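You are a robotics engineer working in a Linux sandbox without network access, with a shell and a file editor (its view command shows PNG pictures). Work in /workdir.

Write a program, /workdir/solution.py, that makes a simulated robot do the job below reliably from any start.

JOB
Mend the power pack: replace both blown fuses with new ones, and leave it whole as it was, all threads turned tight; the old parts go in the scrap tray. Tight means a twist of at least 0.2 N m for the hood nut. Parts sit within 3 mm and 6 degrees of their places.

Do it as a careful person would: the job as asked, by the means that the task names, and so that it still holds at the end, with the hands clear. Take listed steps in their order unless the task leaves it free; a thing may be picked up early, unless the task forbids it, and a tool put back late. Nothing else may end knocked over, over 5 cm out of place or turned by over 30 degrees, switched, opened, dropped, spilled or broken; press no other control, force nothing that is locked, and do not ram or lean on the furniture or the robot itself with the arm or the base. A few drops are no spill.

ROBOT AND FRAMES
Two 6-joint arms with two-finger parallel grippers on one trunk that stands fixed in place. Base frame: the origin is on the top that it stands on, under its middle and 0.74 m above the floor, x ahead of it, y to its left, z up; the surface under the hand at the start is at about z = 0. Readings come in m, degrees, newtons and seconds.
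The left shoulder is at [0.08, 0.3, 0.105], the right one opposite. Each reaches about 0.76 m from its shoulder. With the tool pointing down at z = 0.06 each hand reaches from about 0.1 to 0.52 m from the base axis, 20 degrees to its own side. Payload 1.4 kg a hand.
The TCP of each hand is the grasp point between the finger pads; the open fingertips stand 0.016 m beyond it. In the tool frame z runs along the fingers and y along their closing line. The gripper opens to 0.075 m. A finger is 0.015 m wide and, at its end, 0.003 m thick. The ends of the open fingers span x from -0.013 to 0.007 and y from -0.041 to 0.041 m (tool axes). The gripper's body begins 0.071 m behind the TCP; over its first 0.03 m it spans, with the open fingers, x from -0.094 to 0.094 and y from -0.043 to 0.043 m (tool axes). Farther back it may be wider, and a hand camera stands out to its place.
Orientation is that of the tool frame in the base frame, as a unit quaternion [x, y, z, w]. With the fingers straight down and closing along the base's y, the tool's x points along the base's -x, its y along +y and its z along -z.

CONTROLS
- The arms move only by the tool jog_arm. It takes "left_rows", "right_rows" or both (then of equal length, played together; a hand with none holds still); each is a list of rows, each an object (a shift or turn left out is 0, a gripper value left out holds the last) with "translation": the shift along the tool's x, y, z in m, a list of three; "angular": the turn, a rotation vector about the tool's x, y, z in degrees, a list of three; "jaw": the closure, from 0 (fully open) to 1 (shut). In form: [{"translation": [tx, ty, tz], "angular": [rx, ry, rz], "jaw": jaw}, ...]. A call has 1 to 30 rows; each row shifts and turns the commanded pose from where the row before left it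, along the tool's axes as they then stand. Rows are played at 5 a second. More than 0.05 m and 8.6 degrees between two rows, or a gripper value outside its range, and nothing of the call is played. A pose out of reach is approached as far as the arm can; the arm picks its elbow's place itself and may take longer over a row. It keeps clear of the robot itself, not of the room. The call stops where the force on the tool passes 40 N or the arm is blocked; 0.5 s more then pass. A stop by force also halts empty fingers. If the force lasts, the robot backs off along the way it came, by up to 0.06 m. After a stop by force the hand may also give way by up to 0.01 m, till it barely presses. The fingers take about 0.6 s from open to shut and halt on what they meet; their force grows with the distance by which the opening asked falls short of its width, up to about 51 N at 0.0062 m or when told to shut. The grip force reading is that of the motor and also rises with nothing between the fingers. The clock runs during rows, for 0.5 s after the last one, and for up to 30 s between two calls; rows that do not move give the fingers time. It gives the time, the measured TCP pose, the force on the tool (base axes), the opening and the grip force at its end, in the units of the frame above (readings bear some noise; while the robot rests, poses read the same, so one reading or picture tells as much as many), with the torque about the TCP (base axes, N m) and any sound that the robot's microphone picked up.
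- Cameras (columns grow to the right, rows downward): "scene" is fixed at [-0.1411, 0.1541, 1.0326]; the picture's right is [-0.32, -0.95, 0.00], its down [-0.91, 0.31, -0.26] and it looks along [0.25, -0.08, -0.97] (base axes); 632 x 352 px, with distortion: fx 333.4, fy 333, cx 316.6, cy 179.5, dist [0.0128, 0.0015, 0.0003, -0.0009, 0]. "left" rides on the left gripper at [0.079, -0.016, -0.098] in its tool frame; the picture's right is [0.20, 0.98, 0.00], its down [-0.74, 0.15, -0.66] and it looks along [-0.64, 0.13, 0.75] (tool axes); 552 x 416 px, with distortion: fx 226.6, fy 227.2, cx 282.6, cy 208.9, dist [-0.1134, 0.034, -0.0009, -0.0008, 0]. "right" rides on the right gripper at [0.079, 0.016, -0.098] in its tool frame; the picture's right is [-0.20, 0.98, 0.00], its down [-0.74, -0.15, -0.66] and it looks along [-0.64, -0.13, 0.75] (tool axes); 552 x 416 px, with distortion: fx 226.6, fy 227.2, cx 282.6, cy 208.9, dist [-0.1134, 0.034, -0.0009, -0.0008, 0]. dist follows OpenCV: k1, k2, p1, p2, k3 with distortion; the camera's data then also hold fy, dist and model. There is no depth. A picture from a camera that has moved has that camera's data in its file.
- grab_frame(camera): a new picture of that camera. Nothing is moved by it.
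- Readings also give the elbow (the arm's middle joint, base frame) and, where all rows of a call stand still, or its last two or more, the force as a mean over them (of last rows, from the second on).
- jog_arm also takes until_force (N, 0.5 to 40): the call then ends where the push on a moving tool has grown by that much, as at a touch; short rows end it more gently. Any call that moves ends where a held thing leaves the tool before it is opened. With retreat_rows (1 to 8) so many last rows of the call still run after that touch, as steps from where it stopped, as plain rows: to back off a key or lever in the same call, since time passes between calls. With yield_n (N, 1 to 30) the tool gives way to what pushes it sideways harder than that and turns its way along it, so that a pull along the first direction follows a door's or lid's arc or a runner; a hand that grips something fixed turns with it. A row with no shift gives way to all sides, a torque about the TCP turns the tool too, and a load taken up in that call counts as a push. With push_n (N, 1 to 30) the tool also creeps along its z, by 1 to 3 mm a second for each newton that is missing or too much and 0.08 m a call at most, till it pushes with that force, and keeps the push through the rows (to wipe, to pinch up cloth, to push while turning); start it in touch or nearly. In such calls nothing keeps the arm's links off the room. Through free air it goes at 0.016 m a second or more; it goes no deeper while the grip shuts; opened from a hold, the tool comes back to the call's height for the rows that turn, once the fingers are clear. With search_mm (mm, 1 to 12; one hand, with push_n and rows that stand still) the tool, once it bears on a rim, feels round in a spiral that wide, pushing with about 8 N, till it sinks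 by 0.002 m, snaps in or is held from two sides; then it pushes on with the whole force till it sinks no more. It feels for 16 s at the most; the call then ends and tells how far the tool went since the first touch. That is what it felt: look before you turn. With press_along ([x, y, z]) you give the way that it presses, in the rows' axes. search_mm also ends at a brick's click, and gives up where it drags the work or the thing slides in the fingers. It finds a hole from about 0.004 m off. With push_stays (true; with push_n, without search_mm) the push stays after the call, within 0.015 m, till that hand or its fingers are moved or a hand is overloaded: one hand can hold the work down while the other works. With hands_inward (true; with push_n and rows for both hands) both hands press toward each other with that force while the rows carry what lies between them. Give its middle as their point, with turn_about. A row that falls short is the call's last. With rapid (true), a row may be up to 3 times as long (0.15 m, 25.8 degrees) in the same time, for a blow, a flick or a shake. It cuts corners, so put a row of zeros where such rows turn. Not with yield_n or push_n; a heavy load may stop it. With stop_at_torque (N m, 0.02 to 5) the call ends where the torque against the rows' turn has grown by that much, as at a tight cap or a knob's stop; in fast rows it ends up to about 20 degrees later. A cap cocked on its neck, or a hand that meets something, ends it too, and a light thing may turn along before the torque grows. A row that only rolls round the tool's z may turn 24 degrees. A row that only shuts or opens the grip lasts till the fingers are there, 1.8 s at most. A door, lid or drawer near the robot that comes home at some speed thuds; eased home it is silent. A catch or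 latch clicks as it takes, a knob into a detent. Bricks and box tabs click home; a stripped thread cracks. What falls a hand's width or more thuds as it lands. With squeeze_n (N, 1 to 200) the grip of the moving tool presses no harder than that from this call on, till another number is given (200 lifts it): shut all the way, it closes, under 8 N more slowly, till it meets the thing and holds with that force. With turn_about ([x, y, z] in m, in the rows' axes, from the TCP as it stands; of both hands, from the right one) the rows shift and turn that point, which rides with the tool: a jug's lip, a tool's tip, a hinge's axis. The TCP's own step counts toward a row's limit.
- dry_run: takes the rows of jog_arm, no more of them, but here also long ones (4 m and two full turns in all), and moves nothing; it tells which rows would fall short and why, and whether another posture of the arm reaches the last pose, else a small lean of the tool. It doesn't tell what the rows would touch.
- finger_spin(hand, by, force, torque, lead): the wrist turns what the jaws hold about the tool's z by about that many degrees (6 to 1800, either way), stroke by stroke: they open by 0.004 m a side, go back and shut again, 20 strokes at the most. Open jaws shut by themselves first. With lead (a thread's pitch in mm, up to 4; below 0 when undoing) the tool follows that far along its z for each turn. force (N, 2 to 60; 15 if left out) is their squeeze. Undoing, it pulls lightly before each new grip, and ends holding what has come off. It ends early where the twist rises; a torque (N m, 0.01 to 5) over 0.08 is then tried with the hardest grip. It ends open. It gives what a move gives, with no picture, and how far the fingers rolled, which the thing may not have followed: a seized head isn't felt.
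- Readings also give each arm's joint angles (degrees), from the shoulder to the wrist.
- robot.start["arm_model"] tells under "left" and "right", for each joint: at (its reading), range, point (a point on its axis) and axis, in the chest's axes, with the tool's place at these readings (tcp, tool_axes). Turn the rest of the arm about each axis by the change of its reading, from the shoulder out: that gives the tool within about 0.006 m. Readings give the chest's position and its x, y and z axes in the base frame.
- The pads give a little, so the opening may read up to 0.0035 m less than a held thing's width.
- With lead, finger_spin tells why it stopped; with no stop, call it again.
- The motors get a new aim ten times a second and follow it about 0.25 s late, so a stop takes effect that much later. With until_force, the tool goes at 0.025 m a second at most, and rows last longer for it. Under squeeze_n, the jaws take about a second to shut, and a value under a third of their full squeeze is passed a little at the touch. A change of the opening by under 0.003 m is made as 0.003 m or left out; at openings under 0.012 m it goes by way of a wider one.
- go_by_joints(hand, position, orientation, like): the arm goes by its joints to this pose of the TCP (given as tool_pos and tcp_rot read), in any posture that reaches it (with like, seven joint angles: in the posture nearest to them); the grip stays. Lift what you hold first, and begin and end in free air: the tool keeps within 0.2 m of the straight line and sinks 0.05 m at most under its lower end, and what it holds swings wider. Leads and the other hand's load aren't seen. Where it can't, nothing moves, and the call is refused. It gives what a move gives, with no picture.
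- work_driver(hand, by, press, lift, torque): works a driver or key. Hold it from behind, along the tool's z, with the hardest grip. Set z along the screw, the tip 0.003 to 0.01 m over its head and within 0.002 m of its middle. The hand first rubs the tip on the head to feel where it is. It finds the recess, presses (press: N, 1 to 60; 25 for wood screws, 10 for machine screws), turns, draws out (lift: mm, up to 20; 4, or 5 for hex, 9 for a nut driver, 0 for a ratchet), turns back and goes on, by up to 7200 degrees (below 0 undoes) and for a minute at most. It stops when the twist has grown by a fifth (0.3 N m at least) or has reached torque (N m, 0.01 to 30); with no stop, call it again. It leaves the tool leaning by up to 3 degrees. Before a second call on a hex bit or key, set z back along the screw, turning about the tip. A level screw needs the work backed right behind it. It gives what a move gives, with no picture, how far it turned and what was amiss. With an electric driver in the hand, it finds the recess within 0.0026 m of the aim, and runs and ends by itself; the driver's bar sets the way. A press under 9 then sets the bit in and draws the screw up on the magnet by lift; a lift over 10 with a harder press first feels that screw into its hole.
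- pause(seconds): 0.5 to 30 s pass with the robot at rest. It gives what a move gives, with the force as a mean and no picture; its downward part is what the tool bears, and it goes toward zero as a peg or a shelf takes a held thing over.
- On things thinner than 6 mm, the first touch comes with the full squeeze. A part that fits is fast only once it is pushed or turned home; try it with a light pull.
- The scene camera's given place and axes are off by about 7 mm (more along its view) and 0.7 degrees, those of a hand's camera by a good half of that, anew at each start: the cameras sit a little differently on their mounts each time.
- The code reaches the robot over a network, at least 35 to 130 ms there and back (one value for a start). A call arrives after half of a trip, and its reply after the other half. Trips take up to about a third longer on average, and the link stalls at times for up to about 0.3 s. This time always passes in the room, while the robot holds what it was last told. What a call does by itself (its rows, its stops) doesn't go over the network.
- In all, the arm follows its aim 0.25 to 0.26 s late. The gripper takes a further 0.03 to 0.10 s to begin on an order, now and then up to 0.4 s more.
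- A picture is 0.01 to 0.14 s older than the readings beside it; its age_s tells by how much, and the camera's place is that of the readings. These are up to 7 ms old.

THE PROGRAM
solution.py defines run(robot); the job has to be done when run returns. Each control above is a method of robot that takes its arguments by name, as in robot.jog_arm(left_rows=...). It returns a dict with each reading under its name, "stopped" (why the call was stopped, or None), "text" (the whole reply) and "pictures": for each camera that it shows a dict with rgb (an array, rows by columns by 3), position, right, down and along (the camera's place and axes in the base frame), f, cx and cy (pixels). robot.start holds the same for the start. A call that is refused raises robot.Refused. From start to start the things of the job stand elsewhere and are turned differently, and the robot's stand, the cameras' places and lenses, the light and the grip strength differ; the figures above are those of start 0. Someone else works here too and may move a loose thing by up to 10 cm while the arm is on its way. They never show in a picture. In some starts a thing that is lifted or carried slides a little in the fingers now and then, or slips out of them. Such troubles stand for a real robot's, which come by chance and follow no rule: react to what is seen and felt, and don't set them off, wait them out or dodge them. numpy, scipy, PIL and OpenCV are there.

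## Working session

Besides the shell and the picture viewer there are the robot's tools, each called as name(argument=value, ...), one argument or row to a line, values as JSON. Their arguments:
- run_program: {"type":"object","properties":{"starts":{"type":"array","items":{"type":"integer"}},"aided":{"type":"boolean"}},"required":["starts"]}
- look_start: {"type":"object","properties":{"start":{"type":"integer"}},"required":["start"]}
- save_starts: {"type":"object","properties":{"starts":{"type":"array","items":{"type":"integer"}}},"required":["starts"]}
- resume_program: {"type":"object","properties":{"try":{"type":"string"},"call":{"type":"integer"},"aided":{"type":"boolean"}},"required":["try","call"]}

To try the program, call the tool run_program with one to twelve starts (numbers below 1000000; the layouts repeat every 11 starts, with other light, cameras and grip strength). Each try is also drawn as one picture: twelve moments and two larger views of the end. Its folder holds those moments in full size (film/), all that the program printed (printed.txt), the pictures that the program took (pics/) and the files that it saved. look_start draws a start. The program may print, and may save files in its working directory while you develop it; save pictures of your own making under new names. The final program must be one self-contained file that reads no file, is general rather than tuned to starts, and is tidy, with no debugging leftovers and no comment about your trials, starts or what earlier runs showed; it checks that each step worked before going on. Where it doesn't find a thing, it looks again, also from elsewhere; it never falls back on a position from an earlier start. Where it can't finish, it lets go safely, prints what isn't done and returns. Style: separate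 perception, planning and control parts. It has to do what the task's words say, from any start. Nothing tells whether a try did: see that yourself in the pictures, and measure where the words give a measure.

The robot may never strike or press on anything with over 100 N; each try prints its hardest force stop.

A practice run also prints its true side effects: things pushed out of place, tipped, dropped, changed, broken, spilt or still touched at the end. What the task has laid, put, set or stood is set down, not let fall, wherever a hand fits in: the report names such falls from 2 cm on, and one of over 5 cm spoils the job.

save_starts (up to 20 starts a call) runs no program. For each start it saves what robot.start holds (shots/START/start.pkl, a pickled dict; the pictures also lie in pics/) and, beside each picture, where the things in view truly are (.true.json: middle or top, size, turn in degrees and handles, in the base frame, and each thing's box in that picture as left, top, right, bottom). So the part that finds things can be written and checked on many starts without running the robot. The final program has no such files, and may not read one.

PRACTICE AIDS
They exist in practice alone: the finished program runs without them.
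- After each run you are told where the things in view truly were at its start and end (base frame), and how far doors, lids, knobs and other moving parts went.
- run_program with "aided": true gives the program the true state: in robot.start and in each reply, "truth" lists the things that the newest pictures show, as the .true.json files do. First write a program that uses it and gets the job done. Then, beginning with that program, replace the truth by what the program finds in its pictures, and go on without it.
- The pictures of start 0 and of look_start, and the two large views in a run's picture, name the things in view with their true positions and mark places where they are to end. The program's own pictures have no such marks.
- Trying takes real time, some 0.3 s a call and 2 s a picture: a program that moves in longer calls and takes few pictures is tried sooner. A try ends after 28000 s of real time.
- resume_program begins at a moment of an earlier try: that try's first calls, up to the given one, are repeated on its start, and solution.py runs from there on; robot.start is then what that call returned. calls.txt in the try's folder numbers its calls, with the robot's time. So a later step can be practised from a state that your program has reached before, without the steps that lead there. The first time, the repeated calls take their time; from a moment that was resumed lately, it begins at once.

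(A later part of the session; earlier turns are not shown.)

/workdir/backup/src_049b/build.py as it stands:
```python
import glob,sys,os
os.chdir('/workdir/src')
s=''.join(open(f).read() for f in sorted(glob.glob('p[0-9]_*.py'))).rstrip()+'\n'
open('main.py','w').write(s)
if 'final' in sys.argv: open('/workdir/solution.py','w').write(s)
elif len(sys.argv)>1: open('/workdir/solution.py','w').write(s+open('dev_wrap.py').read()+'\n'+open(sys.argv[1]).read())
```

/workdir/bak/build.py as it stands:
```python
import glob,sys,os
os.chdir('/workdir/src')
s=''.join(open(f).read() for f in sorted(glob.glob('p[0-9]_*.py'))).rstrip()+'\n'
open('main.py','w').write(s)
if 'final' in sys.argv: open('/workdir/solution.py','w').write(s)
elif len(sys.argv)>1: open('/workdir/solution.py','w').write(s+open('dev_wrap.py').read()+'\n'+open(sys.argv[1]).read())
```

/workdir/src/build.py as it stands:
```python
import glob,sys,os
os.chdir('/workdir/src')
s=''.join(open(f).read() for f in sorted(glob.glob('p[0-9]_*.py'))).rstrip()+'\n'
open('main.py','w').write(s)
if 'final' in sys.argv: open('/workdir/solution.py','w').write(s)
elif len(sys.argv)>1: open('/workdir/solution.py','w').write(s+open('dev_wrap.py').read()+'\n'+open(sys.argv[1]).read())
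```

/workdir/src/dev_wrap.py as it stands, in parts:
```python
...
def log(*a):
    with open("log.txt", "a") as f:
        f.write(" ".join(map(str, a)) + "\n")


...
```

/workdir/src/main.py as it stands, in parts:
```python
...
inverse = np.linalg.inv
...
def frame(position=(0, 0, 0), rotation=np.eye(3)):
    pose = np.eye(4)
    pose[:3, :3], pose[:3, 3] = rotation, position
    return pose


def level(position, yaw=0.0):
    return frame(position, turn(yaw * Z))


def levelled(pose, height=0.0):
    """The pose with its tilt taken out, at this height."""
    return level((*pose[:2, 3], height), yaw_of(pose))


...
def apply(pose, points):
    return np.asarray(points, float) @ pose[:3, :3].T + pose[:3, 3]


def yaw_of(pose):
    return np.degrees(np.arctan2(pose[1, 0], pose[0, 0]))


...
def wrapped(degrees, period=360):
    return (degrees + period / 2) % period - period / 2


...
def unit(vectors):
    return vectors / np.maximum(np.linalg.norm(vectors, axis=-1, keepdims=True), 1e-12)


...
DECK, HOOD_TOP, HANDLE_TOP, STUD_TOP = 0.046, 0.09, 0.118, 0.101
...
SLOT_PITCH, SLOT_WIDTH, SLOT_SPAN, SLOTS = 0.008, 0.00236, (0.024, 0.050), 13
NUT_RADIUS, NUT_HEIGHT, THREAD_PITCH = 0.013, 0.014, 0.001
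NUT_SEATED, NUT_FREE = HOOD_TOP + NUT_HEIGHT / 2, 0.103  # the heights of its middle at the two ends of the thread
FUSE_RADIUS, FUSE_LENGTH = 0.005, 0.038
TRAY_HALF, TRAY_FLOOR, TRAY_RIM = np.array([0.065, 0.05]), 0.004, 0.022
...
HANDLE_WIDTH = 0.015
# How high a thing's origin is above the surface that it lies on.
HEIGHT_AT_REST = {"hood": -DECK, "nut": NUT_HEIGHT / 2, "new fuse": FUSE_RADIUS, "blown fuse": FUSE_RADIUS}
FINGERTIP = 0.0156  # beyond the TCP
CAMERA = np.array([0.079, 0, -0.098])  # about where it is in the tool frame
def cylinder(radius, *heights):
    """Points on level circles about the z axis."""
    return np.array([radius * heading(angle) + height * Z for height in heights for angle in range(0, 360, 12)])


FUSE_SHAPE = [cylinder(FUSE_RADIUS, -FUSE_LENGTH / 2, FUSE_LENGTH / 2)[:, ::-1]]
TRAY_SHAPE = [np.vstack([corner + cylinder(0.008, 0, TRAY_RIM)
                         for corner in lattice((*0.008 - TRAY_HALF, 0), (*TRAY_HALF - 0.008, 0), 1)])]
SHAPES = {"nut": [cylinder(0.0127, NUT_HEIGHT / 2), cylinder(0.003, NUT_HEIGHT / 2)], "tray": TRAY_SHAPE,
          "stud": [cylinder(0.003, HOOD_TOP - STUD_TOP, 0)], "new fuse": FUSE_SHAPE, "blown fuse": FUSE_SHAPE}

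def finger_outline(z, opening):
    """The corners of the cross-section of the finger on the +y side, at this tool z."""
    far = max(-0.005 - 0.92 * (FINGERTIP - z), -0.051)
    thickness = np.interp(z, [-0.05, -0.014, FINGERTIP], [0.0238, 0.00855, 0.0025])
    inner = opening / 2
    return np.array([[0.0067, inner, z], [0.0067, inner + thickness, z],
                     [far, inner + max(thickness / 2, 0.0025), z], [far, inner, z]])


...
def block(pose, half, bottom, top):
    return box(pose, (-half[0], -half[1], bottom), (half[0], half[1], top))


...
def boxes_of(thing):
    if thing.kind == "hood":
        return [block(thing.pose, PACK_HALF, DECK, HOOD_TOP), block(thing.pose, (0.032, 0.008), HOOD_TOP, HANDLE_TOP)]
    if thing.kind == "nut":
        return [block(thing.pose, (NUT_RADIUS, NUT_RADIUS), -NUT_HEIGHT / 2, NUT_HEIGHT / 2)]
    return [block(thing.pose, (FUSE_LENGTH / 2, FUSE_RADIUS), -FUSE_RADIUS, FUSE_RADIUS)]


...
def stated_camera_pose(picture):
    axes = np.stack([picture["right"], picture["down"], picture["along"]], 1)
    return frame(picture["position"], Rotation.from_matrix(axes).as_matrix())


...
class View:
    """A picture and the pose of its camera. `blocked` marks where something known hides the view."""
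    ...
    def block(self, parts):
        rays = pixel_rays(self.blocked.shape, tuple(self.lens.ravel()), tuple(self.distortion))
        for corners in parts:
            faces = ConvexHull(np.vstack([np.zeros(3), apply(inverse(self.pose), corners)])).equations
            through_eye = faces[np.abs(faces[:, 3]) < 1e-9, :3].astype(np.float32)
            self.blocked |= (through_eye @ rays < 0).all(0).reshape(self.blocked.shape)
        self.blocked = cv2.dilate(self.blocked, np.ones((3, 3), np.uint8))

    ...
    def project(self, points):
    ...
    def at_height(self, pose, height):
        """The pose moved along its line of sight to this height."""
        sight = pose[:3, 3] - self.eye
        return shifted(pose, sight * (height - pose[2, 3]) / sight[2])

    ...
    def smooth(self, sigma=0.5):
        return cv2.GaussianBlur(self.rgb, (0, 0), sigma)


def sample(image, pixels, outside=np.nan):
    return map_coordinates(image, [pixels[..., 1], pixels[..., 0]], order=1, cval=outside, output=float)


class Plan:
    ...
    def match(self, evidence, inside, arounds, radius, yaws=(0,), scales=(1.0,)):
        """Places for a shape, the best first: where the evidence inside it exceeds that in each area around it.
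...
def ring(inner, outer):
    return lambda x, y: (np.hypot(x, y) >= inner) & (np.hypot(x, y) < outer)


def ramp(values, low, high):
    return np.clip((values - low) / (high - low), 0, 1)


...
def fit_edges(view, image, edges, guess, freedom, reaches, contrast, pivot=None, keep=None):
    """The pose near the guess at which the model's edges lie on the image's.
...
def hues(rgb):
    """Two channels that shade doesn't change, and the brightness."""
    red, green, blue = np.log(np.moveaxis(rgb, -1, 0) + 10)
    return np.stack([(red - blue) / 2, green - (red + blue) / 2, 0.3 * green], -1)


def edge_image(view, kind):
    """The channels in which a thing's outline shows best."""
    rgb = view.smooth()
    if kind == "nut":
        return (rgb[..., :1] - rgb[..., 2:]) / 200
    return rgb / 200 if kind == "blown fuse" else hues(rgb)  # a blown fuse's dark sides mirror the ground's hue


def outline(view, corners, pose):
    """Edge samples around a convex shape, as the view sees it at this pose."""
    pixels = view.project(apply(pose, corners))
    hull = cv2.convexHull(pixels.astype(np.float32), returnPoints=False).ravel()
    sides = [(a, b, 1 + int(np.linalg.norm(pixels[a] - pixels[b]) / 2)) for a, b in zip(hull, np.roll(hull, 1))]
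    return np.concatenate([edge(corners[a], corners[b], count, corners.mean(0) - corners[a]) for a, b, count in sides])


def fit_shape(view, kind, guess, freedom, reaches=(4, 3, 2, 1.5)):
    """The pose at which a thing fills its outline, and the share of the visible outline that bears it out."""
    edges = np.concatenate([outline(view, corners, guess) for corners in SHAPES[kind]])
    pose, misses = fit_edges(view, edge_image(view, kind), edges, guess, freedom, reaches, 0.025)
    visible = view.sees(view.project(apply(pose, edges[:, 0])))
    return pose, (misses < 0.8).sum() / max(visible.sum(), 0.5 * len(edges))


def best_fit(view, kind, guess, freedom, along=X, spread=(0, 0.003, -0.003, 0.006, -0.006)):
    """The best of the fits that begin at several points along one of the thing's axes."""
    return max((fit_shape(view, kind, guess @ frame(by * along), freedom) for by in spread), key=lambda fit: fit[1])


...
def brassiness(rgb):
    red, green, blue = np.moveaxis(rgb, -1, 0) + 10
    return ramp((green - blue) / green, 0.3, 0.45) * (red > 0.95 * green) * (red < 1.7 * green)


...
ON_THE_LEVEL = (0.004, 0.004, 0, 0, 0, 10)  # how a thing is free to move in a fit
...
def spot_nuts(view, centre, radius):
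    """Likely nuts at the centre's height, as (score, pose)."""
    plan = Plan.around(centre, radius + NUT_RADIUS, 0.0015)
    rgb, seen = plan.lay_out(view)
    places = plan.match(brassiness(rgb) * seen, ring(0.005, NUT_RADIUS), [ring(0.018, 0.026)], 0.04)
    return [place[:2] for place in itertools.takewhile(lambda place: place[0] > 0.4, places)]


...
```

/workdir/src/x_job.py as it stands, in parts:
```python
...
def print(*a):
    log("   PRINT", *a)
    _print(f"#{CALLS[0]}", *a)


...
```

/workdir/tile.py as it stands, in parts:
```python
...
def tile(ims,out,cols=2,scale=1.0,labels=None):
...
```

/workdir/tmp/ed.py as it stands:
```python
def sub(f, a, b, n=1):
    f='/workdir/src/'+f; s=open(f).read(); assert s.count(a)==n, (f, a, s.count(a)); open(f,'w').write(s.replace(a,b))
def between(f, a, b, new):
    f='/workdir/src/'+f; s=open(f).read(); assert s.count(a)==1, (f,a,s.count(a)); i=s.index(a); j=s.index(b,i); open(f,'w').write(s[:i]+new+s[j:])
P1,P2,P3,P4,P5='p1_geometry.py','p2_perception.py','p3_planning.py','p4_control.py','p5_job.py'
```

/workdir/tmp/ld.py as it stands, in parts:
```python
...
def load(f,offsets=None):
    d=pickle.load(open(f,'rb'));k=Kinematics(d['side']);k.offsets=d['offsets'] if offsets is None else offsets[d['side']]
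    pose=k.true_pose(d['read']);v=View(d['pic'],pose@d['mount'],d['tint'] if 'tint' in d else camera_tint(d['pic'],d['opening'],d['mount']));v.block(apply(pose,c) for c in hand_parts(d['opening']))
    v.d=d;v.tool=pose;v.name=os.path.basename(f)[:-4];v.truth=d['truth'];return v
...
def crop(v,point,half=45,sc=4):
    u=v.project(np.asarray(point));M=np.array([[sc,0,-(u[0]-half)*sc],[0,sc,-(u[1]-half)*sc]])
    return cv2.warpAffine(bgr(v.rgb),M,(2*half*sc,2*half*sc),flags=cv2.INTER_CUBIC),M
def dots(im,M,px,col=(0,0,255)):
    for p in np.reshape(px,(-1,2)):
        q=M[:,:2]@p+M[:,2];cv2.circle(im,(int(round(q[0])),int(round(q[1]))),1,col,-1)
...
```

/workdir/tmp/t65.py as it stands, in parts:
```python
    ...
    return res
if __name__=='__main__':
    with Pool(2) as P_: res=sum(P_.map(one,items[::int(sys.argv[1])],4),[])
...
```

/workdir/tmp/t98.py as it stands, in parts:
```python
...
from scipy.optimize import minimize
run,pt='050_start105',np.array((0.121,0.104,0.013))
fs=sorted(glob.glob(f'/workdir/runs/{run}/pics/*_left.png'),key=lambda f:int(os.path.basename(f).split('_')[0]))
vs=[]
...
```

View /workdir/tmp/a.png

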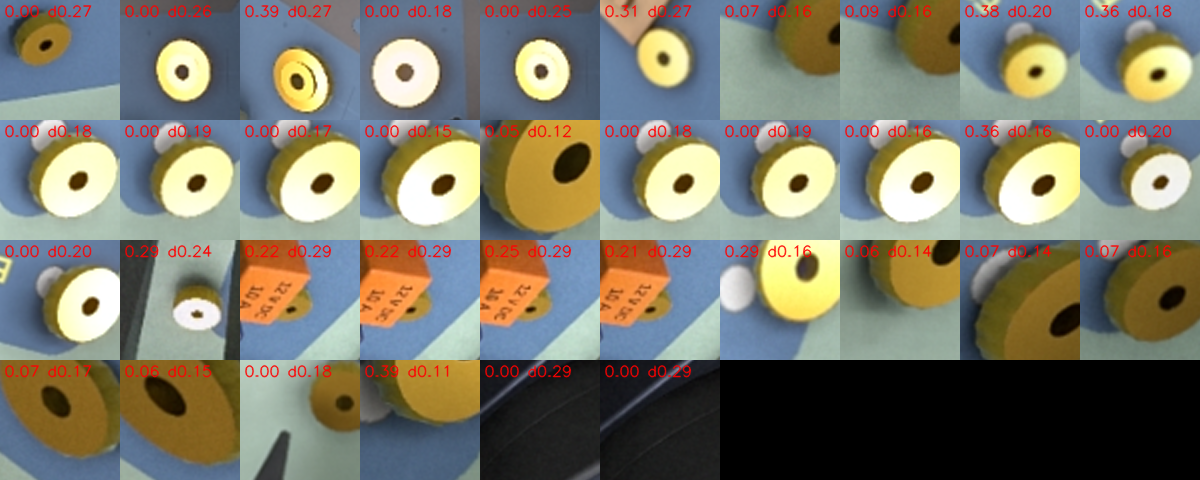

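```bash
cd /workdir && cat > tmp/e_nut1.py <<'EOF'
from ed import *
# ---- geometry
sub(P1, '''NUT_RADIUS, NUT_HEIGHT, THREAD_PITCH = 0.013, 0.014, 0.001
''', '''NUT_RADIUS, NUT_HEIGHT, THREAD_PITCH = 0.013, 0.014, 0.001
COLLAR_RADIUS, COLLAR_HEIGHT = 0.008, 0.005  # under the nut's knurled disc
''')
between(P1, '''# How high a thing's origin is''', '''FINGERTIP = ''', '''# A dropped nut may lie with its collar up, or stand on its edge with the collar toward its -x.
# Each quarter turn brings it one place nearer to the head of this list.
NUTS = ("nut", "nut on edge", "overturned nut")
FLAT_NUTS, FUSES = ("nut", "overturned nut"), ("new fuse", "blown fuse")
HALF_SIZE = {"nut on edge": (NUT_HEIGHT / 2, NUT_RADIUS, NUT_RADIUS),
             **dict.fromkeys(FLAT_NUTS, (NUT_RADIUS, NUT_RADIUS, NUT_HEIGHT / 2)),
             **dict.fromkeys(FUSES, (FUSE_LENGTH / 2, FUSE_RADIUS, FUSE_RADIUS))}
HEIGHT_AT_REST = {"hood": -DECK, **{kind: half[2] for kind, half in HALF_SIZE.items()}}  # of a thing's origin
''')
between(P1, '''SHAPES = {"nut"''', '''

def finger_outline''', '''SHOULDER = COLLAR_HEIGHT - NUT_HEIGHT / 2  # where disc and collar meet
SHAPES = {"nut": [cylinder(0.0127, NUT_HEIGHT / 2), cylinder(0.003, NUT_HEIGHT / 2)],
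          "overturned nut": [cylinder(0.0127, -SHOULDER), cylinder(0.003, NUT_HEIGHT / 2)],
          "nut on edge": [cylinder(0.0127, SHOULDER, NUT_HEIGHT / 2)[:, ::-1],
                          cylinder(COLLAR_RADIUS, -NUT_HEIGHT / 2, SHOULDER)[:, ::-1]],
          "stud": [cylinder(0.003, HOOD_TOP - STUD_TOP, 0)], "tray": TRAY_SHAPE, **dict.fromkeys(FUSES, FUSE_SHAPE)}
''')
sub(P1, '''    if thing.kind == "nut":
        return [block(thing.pose, (NUT_RADIUS, NUT_RADIUS), -NUT_HEIGHT / 2, NUT_HEIGHT / 2)]
    return [block(thing.pose, (FUSE_LENGTH / 2, FUSE_RADIUS), -FUSE_RADIUS, FUSE_RADIUS)]
''', '''    return [(inverse(thing.pose), np.array(HALF_SIZE[thing.kind]))]
''')
# ---- perception
sub(P2, '''    if kind == "nut":
        return (rgb''', '''    if kind in NUTS:
        return (rgb''')
sub(P2, '''    places = plan.match(brassiness(rgb) * seen, ring(''', '''    glare = ramp(rgb[..., :2].min(-1), 215, 240)
    places = plan.match(np.maximum(brassiness(rgb), glare) * seen, ring(''')
EOF
PYTHONPATH=/workdir/tmp python3 tmp/e_nut1.py && cd src && python3 build.py && cd ../tmp && cat > t101.py <<'EOF'
from ld import *
import main
run,pt='050_start105',np.array((0.121,0.104,0.013))
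fs=sorted(glob.glob(f'/workdir/runs/{run}/pics/*_left.png'),key=lambda f:int(os.path.basename(f).split('_')[0]))
vs=[]
for f in fs:
    n=int(os.path.basename(f).split('_')[0])
    if not 120<n<420: continue
    pic=json.load(open(f[:-3]+'json'));pic['rgb']=cv2.imread(f)[:,:,::-1].astype(float)
    v=View(pic,stated_camera_pose(pic));u=v.project(pt);v.name=str(n)
    if 40<u[0]<510 and 30<u[1]<250 and np.linalg.norm(v.eye-pt)<0.30: vs.append(v)
def silhouette(view,parts,pose):
    hulls=[cv2.convexHull(view.project(apply(pose,c)).astype(np.float32)) for c in parts]
    out=[]
    for c,other in zip(parts,hulls[::-1]):
        e=outline(view,c,pose);px=view.project(apply(pose,e[:,0]))
        out.append(e[[cv2.pointPolygonTest(other,tuple(map(float,p)),False)<0 for p in px]])
    return np.concatenate(out)
def fit(view,guess,img):
    pose=guess
    for reaches in ((4,3),(2,1.5)):
        edges=silhouette(view,SHAPES['nut on edge'],pose)
        pose,m=fit_edges(view,img,edges,pose,ON_THE_LEVEL,reaches,0.025)
    return pose,(m<0.8).mean(),np.minimum(m,1.2).mean(),edges
if __name__=='__main__':
  ims=[];lab=[]
  for v in vs:
    sp=spot_nuts(v,pt,0.02)
    if not sp: print(v.name,'no spot');continue
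    s,g=sp[0];flat=best_fit(v,'nut',levelled(frame(v.at_height(g,0.010)[:3,3]),0.007),ON_THE_LEVEL,spread=(0,))[1]
    line='%s spot %.2f flat %.2f'%(v.name,s,flat)
    for img in (edge_image(v,'nut'),hues(v.smooth())):
        fs=[fit(v,level(g[:3,3],y),img) for y in range(0,360,30)]
        b=min(fs,key=lambda f:f[2]);o=min((f for f in fs if abs(wrapped(yaw_of(f[0])-yaw_of(b[0])))>90),key=lambda f:f[2])
        line+=' | yaw %4.0f share %.2f miss %.2f  other %4.0f %.2f %.2f'%(yaw_of(b[0]),b[1],b[2],yaw_of(o[0]),o[1],o[2])
    print(line)
    im,M=crop(v,pt,36,4);dots(im,M,v.project(apply(b[0],b[3][:,0])));ims.append(im);lab.append(v.name)
  tile(ims[:16],'a.png',4,1,lab)
EOF
python3 t101.py
```

```text
154 spot 0.72 flat 0.49 | yaw   59 share 0.97 miss 0.28  other -106 0.58 0.66 | yaw   63 share 0.62 miss 0.64  other -133 0.52 0.74
157 spot 0.53 flat 0.46 | yaw   60 share 0.78 miss 0.48  other -124 0.52 0.69 | yaw   44 share 0.52 miss 0.71  other  135 0.48 0.74
160 spot 0.60 flat 0.37 | yaw   59 share 0.87 miss 0.41  other -120 0.62 0.61 | yaw -138 share 0.59 miss 0.61  other   52 0.57 0.67
176 spot 0.47 flat 0.36 | yaw   61 share 0.85 miss 0.40  other -121 0.61 0.58 | yaw -149 share 0.57 miss 0.69  other   28 0.49 0.74
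179 spot 0.48 flat 0.46 | yaw   58 share 0.68 miss 0.53  other -123 0.44 0.75 | yaw   49 share 0.51 miss 0.72  other  -53 0.46 0.79
225 spot 0.55 flat 0.47 | yaw   59 share 0.88 miss 0.36  other -119 0.60 0.65 | yaw   58 share 0.70 miss 0.52  other -159 0.47 0.76
243 spot 0.69 flat 0.52 | yaw   58 share 0.98 miss 0.23  other -112 0.67 0.62 | yaw   42 share 0.72 miss 0.56  other  135 0.57 0.68
252 spot 0.82 flat 0.62 | yaw   57 share 0.96 miss 0.24  other -123 0.78 0.44 | yaw -119 share 0.72 miss 0.45  other   67 0.73 0.50
263 spot 0.75 flat 0.42 | yaw   58 share 0.85 miss 0.45  other -136 0.59 0.66 | yaw   68 share 0.51 miss 0.69  other -131 0.55 0.70
267 spot 0.54 flat 0.33 | yaw   59 share 0.69 miss 0.59  other -127 0.53 0.70 | yaw   57 share 0.58 miss 0.69  other -124 0.47 0.77
270 spot 0.48 flat 0.38 | yaw   55 share 0.67 miss 0.57  other -152 0.49 0.76 | yaw   50 share 0.51 miss 0.73  other  -51 0.46 0.77
280 spot 0.46 flat 0.36 | yaw   62 share 0.81 miss 0.42  other -124 0.62 0.57 | yaw -139 share 0.53 miss 0.69  other   31 0.46 0.77
283 spot 0.70 flat 0.49 | yaw   60 share 0.97 miss 0.24  other -103 0.58 0.65 | yaw   51 share 0.59 miss 0.65  other  144 0.52 0.74
297 spot 0.81 flat 0.58 | yaw   55 share 0.98 miss 0.24  other -123 0.92 0.43 | yaw -121 share 0.76 miss 0.47  other   61 0.77 0.47
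300 spot 0.61 flat 0.43 | yaw   57 share 0.87 miss 0.36  other -121 0.51 0.67 | yaw   53 share 0.67 miss 0.61  other -137 0.63 0.63
303 spot 0.69 flat 0.52 | yaw   58 share 0.98 miss 0.27  other -109 0.69 0.59 | yaw   60 share 0.65 miss 0.59  other -108 0.57 0.64
372 spot 0.47 flat 0.32 | yaw   59 share 0.75 miss 0.50  other -120 0.35 0.85 | yaw -122 share 0.42 miss 0.81  other  120 0.30 0.93
378 spot 0.55 flat 0.49 | yaw   58 share 0.91 miss 0.34  other -120 0.65 0.59 | yaw   59 share 0.78 miss 0.50  other -116 0.49 0.75
```

View /workdir/tmp/a.png

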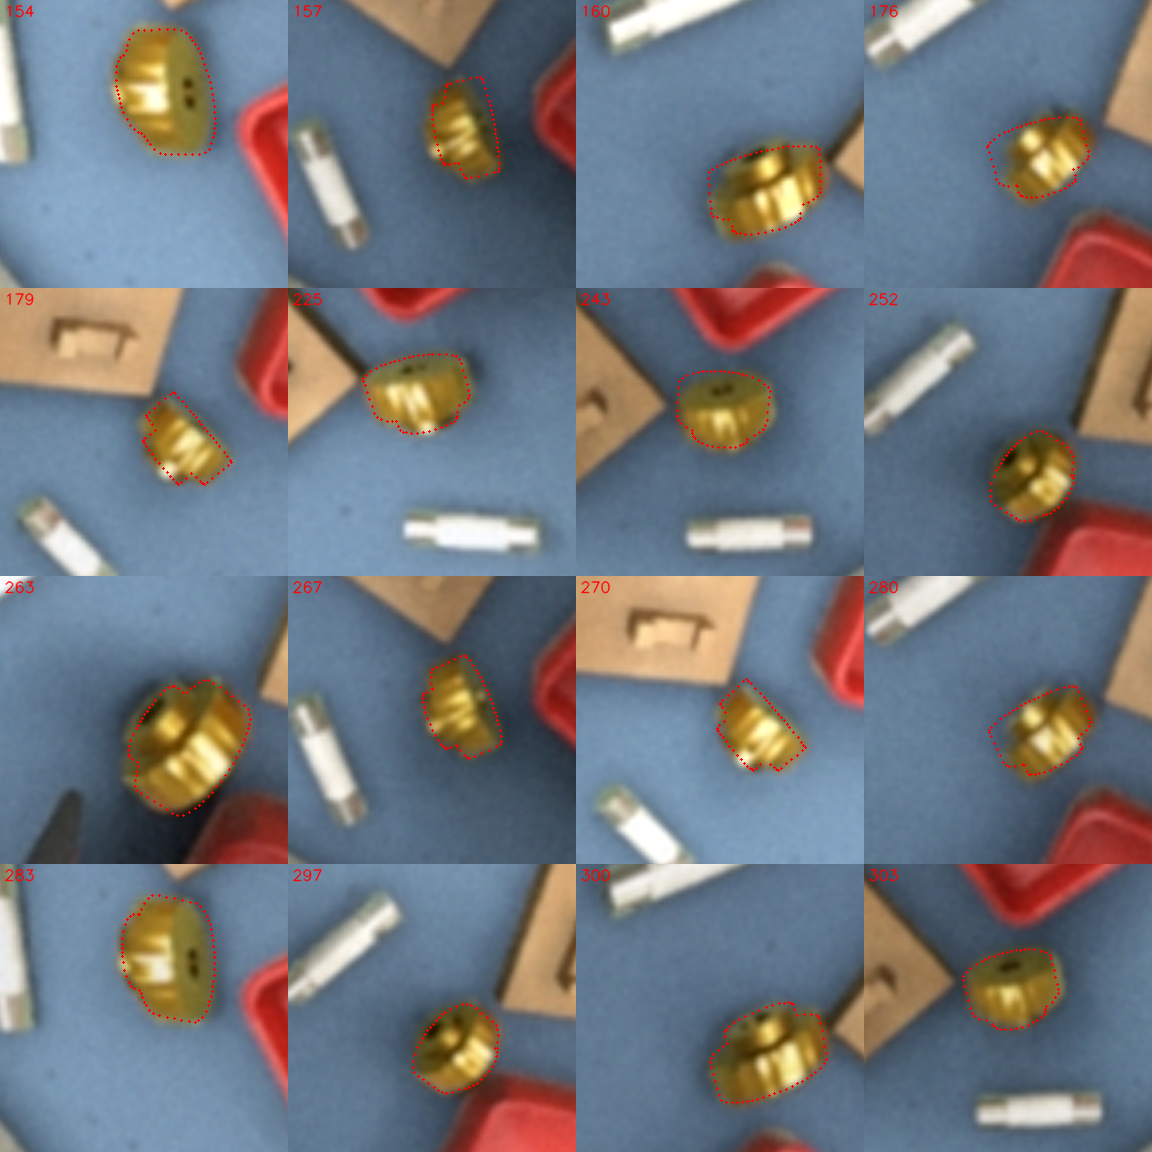

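```bash
cd /workdir && cat > tmp/e_nut2.py <<'EOF'
from ed import *
sub(P2, '''def fit_shape(view, kind, guess, freedom, reaches=(4, 3, 2, 1.5)):
    """The pose at which a thing fills its outline, and the share of the visible outline that bears it out."""
    edges = np.concatenate([outline(view, corners, guess) for corners in SHAPES[kind]])
''', '''def outside_of(view, edges, corners, pose):
    """Those edge samples that the view sees beside a convex shape."""
    hull = ConvexHull(view.project(apply(pose, corners))).equations
    return edges[(view.project(apply(pose, edges[:, 0])) @ hull[:, :2].T + hull[:, 2] > 0).any(1)]


def edges_of(view, kind, pose):
    outlines = [outline(view, corners, pose) for corners in SHAPES[kind]]
    if kind == "nut on edge":
        outlines = [outside_of(view, edges, other, pose) for edges, other in zip(outlines, SHAPES[kind][::-1])]
        facing_eye = unit(apply(inverse(pose), view.eye))[0]
        if abs(facing_eye) > 0.5:
            outlines.append(outline(view, cylinder(BORE, np.sign(facing_eye) * NUT_HEIGHT / 2)[:, ::-1], pose))
    return np.concatenate(outlines)


def fit_shape(view, kind, guess, freedom, reaches=(4, 3, 2, 1.5)):
    """The pose at which a thing fills its outline, and the share of the visible outline that bears it out."""
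    edges = edges_of(view, kind, guess)
''')
sub(P1, '''NUT_RADIUS, NUT_HEIGHT, THREAD_PITCH = 0.013, 0.014, 0.001
''', '''NUT_RADIUS, NUT_HEIGHT, BORE, THREAD_PITCH = 0.013, 0.014, 0.003, 0.001
''')
sub(P1, '''cylinder(0.003, NUT_HEIGHT / 2)''', '''cylinder(BORE, NUT_HEIGHT / 2)''', 2)
sub(P1, '''cylinder(0.003, HOOD_TOP''', '''cylinder(BORE, HOOD_TOP''')
EOF
PYTHONPATH=/workdir/tmp python3 tmp/e_nut2.py && cd src && python3 build.py && cd ../tmp && cat > t102.py <<'EOF'
from ld import *
import t101
from multiprocessing import Pool
cv2.setNumThreads(1)
S=pickle.load(open('nutset.p','rb'))
def one(a):
    if isinstance(a,int): v,pt,tilt,f=t101.vs[a],t101.pt,90,t101.vs[a].name
    else: f,pt,tilt=a;v=load(f)
    sp=spot_nuts(v,np.append(pt[:2],0.007),0.02)
    if not sp: return None
    s,g=sp[0];t=time.process_time()
    p1,s1=fit_shape(v,'nut',g,ON_THE_LEVEL);p2,s2=fit_shape(v,'overturned nut',g,ON_THE_LEVEL)
    e=v.at_height(g,0.013)
    fs=[fit_shape(v,'nut on edge',level(e[:3,3],y),ON_THE_LEVEL,(4,3)) for y in range(0,360,30)]
    fs.sort(key=lambda f:-f[1]);p3,s3=max((fit_shape(v,'nut on edge',f[0],ON_THE_LEVEL,(2,1.5)) for f in fs[:4]),key=lambda f:f[1])
    sight=v.eye-p1[:3,3];th=np.degrees(np.arccos(sight[2]/np.linalg.norm(sight)))
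    gr=np.log(v.smooth().sum(2)+20);spot=np.vstack([cylinder(0.001,0.007),cylinder(0.002,0.007)])
    d=[sample(gr,v.project(apply(p1,x)),9).mean() for x in (spot,spot+0.005*Z,cylinder(0.0095,0.007))]
    return tilt,th,np.linalg.norm(sight),s,s1,s2,s3,yaw_of(p3),d[0]-d[1],d[2]-min(d[:2]),time.process_time()-t,f
if __name__=='__main__':
    with Pool(2) as p: rows=[r for r in p.map(one,S[::2]+[s for s in S if s[2]>170]+list(range(len(t101.vs))),8) if r]
    pickle.dump(rows,open('rows2.p','wb'))
    for r in rows:
        if r[0]>10 or r[6]>r[4]-0.05: print('%3d th%2.0f d%.2f spot %.2f | up %.2f over %.2f edge %.2f yaw %4.0f | dd %5.2f hole %5.2f %.1fs %s'%(*r[:-1],r[-1][14:]))
    up=np.array([r[:-1] for r in rows if r[0]<10]);print(len(up),np.percentile(up[:,4]-up[:,6],[0,1,5,50]),np.percentile(up[:,9],[0,1,5,50]))
EOF
OMP_NUM_THREADS=1 python3 t102.py
```

```text
180 th 8 d0.18 spot 0.79 | up 0.81 over 1.00 edge 0.43 yaw  154 | dd  0.08 hole  0.93 0.5s 045_start27/120_l_close_in.pkl
180 th14 d0.16 spot 0.87 | up 0.76 over 0.97 edge 0.52 yaw -180 | dd  0.21 hole  0.92 0.5s 045_start27/128_l_close_in.pkl
180 th61 d0.34 spot 0.91 | up 0.25 over 0.41 edge 0.53 yaw   -4 | dd -0.83 hole  0.47 0.5s 045_start27/269_l_tray_unmoved.pkl
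180 th16 d0.26 spot 0.82 | up 0.62 over 0.82 edge 0.62 yaw   64 | dd  0.27 hole  0.96 0.5s 045_start28/201_r_search.pkl
180 th24 d0.27 spot 0.91 | up 0.68 over 0.87 edge 0.62 yaw -172 | dd  0.57 hole  1.02 0.5s 045_start28/236_r_search.pkl
180 th 8 d0.25 spot 0.84 | up 0.68 over 0.53 edge 0.58 yaw -119 | dd  0.05 hole  1.09 0.5s 045_start28/244_r_search.pkl
180 th23 d0.27 spot 0.91 | up 0.68 over 0.89 edge 0.60 yaw  169 | dd  0.45 hole  0.97 0.5s 045_start28/253_r_search.pkl
180 th45 d0.25 spot 0.93 | up 0.64 over 0.88 edge 0.59 yaw   65 | dd  1.38 hole  1.30 0.5s 045_start28/345_l_look_at_pack.pkl
  0 th36 d0.14 spot 0.96 | up 0.57 over 0.47 edge 0.54 yaw   38 | dd -0.67 hole  0.90 0.5s 046_start36/474_l_close_in.pkl
  0 th32 d0.16 spot 1.00 | up 0.62 over 0.32 edge 0.57 yaw  -53 | dd -0.36 hole  0.80 0.5s 046_start38/576_r_close_in.pkl
  0 th42 d0.21 spot 0.95 | up 0.54 over 0.45 edge 0.53 yaw -139 | dd -1.15 hole  1.32 0.6s 046_start39/218_l_tray_unmoved.pkl
  0 th40 d0.25 spot 0.95 | up 0.74 over 0.60 edge 0.71 yaw -123 | dd -0.95 hole  1.13 0.4s 046_start41/271_l_look_at_pack.pkl
  0 th42 d0.16 spot 0.99 | up 0.09 over 0.42 edge 0.43 yaw -142 | dd -0.08 hole  0.32 0.5s 046_start42/348_l_close_in.pkl
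  0 th39 d0.26 spot 0.96 | up 0.66 over 0.56 edge 0.69 yaw -126 | dd -0.86 hole  1.07 0.5s 046_start43/237_l_look_at_pack.pkl
  0 th35 d0.20 spot 0.96 | up 0.60 over 0.40 edge 0.59 yaw   44 | dd -0.91 hole  1.38 0.5s 046_start43/330_l_close_in.pkl
  0 th26 d0.18 spot 0.98 | up 0.73 over 0.53 edge 0.69 yaw   -4 | dd -0.17 hole  0.79 0.5s 048_start44/185_r_set_down.pkl
  0 th57 d0.31 spot 0.65 | up 0.31 over 0.46 edge 0.53 yaw -105 | dd -0.09 hole -0.07 0.5s 048_start51/527_l_experiment.pkl
  0 th57 d0.30 spot 0.61 | up 0.27 over 0.50 edge 0.53 yaw   18 | dd -0.10 hole -0.05 0.5s 048_start51/579_l_look_at_pack.pkl
  0 th53 d0.28 spot 0.67 | up 0.35 over 0.32 edge 0.43 yaw -114 | dd -0.04 hole  0.00 0.5s 048_start51/675_l_look_at_pack.pkl
  0 th58 d0.31 spot 0.57 | up 0.33 over 0.48 edge 0.56 yaw -104 | dd -0.06 hole -0.09 0.5s 048_start51/841_l_experiment.pkl
  0 th55 d0.29 spot 0.59 | up 0.36 over 0.32 edge 0.51 yaw   26 | dd  0.20 hole  0.04 0.5s 048_start51/975_l_experiment.pkl
  0 th32 d0.14 spot 1.00 | up 0.57 over 0.22 edge 0.53 yaw   16 | dd -0.20 hole  0.65 0.5s 049_start55/517_r_close_in.pkl
  0 th61 d0.32 spot 0.90 | up 0.24 over 0.51 edge 0.44 yaw   87 | dd -0.77 hole  0.28 0.5s 049_start57/262_l_set_down.pkl
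  0 th31 d0.16 spot 0.99 | up 0.58 over 0.33 edge 0.60 yaw  163 | dd -0.21 hole  0.65 0.5s 049_start58/536_r_close_in.pkl
  0 th59 d0.32 spot 0.88 | up 0.40 over 0.45 edge 0.47 yaw   99 | dd -0.15 hole -0.01 0.5s 049_start60/373_l_look_at_pack.pkl
  0 th32 d0.31 spot 0.41 | up 0.30 over 0.24 edge 0.53 yaw   80 | dd -0.02 hole  0.13 0.5s 049_start61/203_r_remove_hood.pkl
  0 th31 d0.16 spot 0.99 | up 0.53 over 0.31 edge 0.60 yaw   17 | dd -0.24 hole  0.77 0.5s 049_start62/616_r_close_in.pkl
  0 th27 d0.18 spot 0.97 | up 0.69 over 0.41 edge 0.65 yaw  -29 | dd  0.03 hole  0.54 0.5s 049_start63/542_r_close_in.pkl
  0 th32 d0.15 spot 1.00 | up 0.54 over 0.30 edge 0.55 yaw   18 | dd -0.16 hole  0.62 0.5s 049_start65/458_r_close_in.pkl
180 th 8 d0.18 spot 0.79 | up 0.81 over 1.00 edge 0.43 yaw  154 | dd  0.08 hole  0.93 0.5s 045_start27/120_l_close_in.pkl
180 th 9 d0.18 spot 0.82 | up 0.80 over 0.99 edge 0.44 yaw -177 | dd  0.12 hole  0.94 0.5s 045_start27/124_l_close_in.pkl
180 th14 d0.16 spot 0.87 | up 0.76 over 0.97 edge 0.52 yaw -180 | dd  0.21 hole  0.92 0.5s 045_start27/128_l_close_in.pkl
180 th61 d0.34 spot 0.91 | up 0.25 over 0.41 edge 0.53 yaw   -4 | dd -0.83 hole  0.47 0.5s 045_start27/269_l_tray_unmoved.pkl
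180 th61 d0.33 spot 0.90 | up 0.35 over 0.39 edge 0.64 yaw  177 | dd -0.94 hole  0.61 0.5s 045_start27/275_l_set_down.pkl
180 th 8 d0.26 spot 0.82 | up 0.72 over 0.60 edge 0.53 yaw -122 | dd  0.05 hole  1.12 0.5s 045_start28/195_r_search.pkl
180 th16 d0.26 spot 0.82 | up 0.62 over 0.82 edge 0.62 yaw   64 | dd  0.27 hole  0.96 0.5s 045_start28/201_r_search.pkl
180 th20 d0.27 spot 0.90 | up 0.54 over 0.79 edge 0.67 yaw  174 | dd  0.45 hole  1.13 0.5s 045_start28/232_r_search.pkl
180 th24 d0.27 spot 0.91 | up 0.68 over 0.87 edge 0.62 yaw -172 | dd  0.57 hole  1.02 0.5s 045_start28/236_r_search.pkl
180 th 5 d0.18 spot 0.87 | up 0.50 over 0.40 edge 0.41 yaw  -68 | dd -0.01 hole  0.89 0.5s 045_start28/240_r_close_in.pkl
180 th 8 d0.25 spot 0.84 | up 0.68 over 0.53 edge 0.58 yaw -119 | dd  0.05 hole  1.09 0.5s 045_start28/244_r_search.pkl
180 th21 d0.27 spot 0.91 | up 0.56 over 0.81 edge 0.61 yaw -126 | dd  0.42 hole  1.18 0.5s 045_start28/250_r_search.pkl
180 th23 d0.27 spot 0.91 | up 0.68 over 0.89 edge 0.60 yaw  169 | dd  0.45 hole  0.97 0.5s 045_start28/253_r_search.pkl
180 th44 d0.27 spot 0.93 | up 0.61 over 0.85 edge 0.58 yaw   47 | dd  1.32 hole  1.28 0.5s 045_start28/342_l_look_at_pack.pkl
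180 th45 d0.25 spot 0.93 | up 0.64 over 0.88 edge 0.59 yaw   65 | dd  1.38 hole  1.30 0.5s 045_start28/345_l_look_at_pack.pkl
 90 th25 d0.28 spot 0.76 | up 0.51 over 0.53 edge 0.97 yaw   59 | dd -0.13 hole -0.61 0.5s 
 90 th22 d0.27 spot 0.56 | up 0.44 over 0.48 edge 0.74 yaw   61 | dd -0.02 hole -0.59 0.5s 
 90 th20 d0.27 spot 0.64 | up 0.37 over 0.30 edge 0.85 yaw   60 | dd -0.18 hole -0.42 0.5s 
 90 th16 d0.27 spot 0.49 | up 0.34 over 0.39 edge 0.85 yaw   61 | dd  0.06 hole -0.53 0.5s 
 90 th29 d0.29 spot 0.50 | up 0.42 over 0.27 edge 0.72 yaw   57 | dd  0.10 hole -0.41 0.5s 
 90 th26 d0.28 spot 0.57 | up 0.47 over 0.41 edge 0.88 yaw   59 | dd -0.04 hole -0.52 0.5s 
 90 th22 d0.27 spot 0.74 | up 0.51 over 0.54 edge 0.98 yaw   59 | dd -0.31 hole -0.25 0.4s 
 90 th31 d0.30 spot 0.84 | up 0.61 over 0.54 edge 0.98 yaw   65 | dd -0.36 hole -0.06 0.4s 
 90 th28 d0.19 spot 0.79 | up 0.43 over 0.31 edge 0.83 yaw   58 | dd  0.18 hole -0.43 0.5s 
 90 th22 d0.27 spot 0.56 | up 0.32 over 0.49 edge 0.68 yaw   55 | dd -0.05 hole -0.43 0.5s 
 90 th30 d0.29 spot 0.49 | up 0.36 over 0.38 edge 0.68 yaw   54 | dd  0.09 hole -0.42 0.4s 
 90 th16 d0.27 spot 0.48 | up 0.34 over 0.40 edge 0.81 yaw   61 | dd  0.06 hole -0.55 0.4s 
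 90 th25 d0.28 spot 0.74 | up 0.52 over 0.61 edge 0.97 yaw   59 | dd -0.07 hole -0.65 0.5s 
 90 th31 d0.30 spot 0.84 | up 0.59 over 0.61 edge 0.98 yaw   57 | dd -0.36 hole -0.04 0.5s 
 90 th21 d0.27 spot 0.64 | up 0.37 over 0.43 edge 0.89 yaw   58 | dd -0.03 hole -0.50 0.5s 
 90 th22 d0.27 spot 0.74 | up 0.56 over 0.59 edge 1.00 yaw   57 | dd -0.34 hole -0.22 0.4s 
 90 th12 d0.26 spot 0.49 | up 0.26 over 0.37 edge 0.85 yaw   59 | dd -0.06 hole -0.41 0.5s 
 90 th26 d0.28 spot 0.57 | up 0.40 over 0.43 edge 0.90 yaw   58 | dd -0.18 hole -0.37 0.5s 
396 [-0.3389 -0.2156  0.0471  0.2531] [-0.0885  0.0026  0.644   1.141 ]
```

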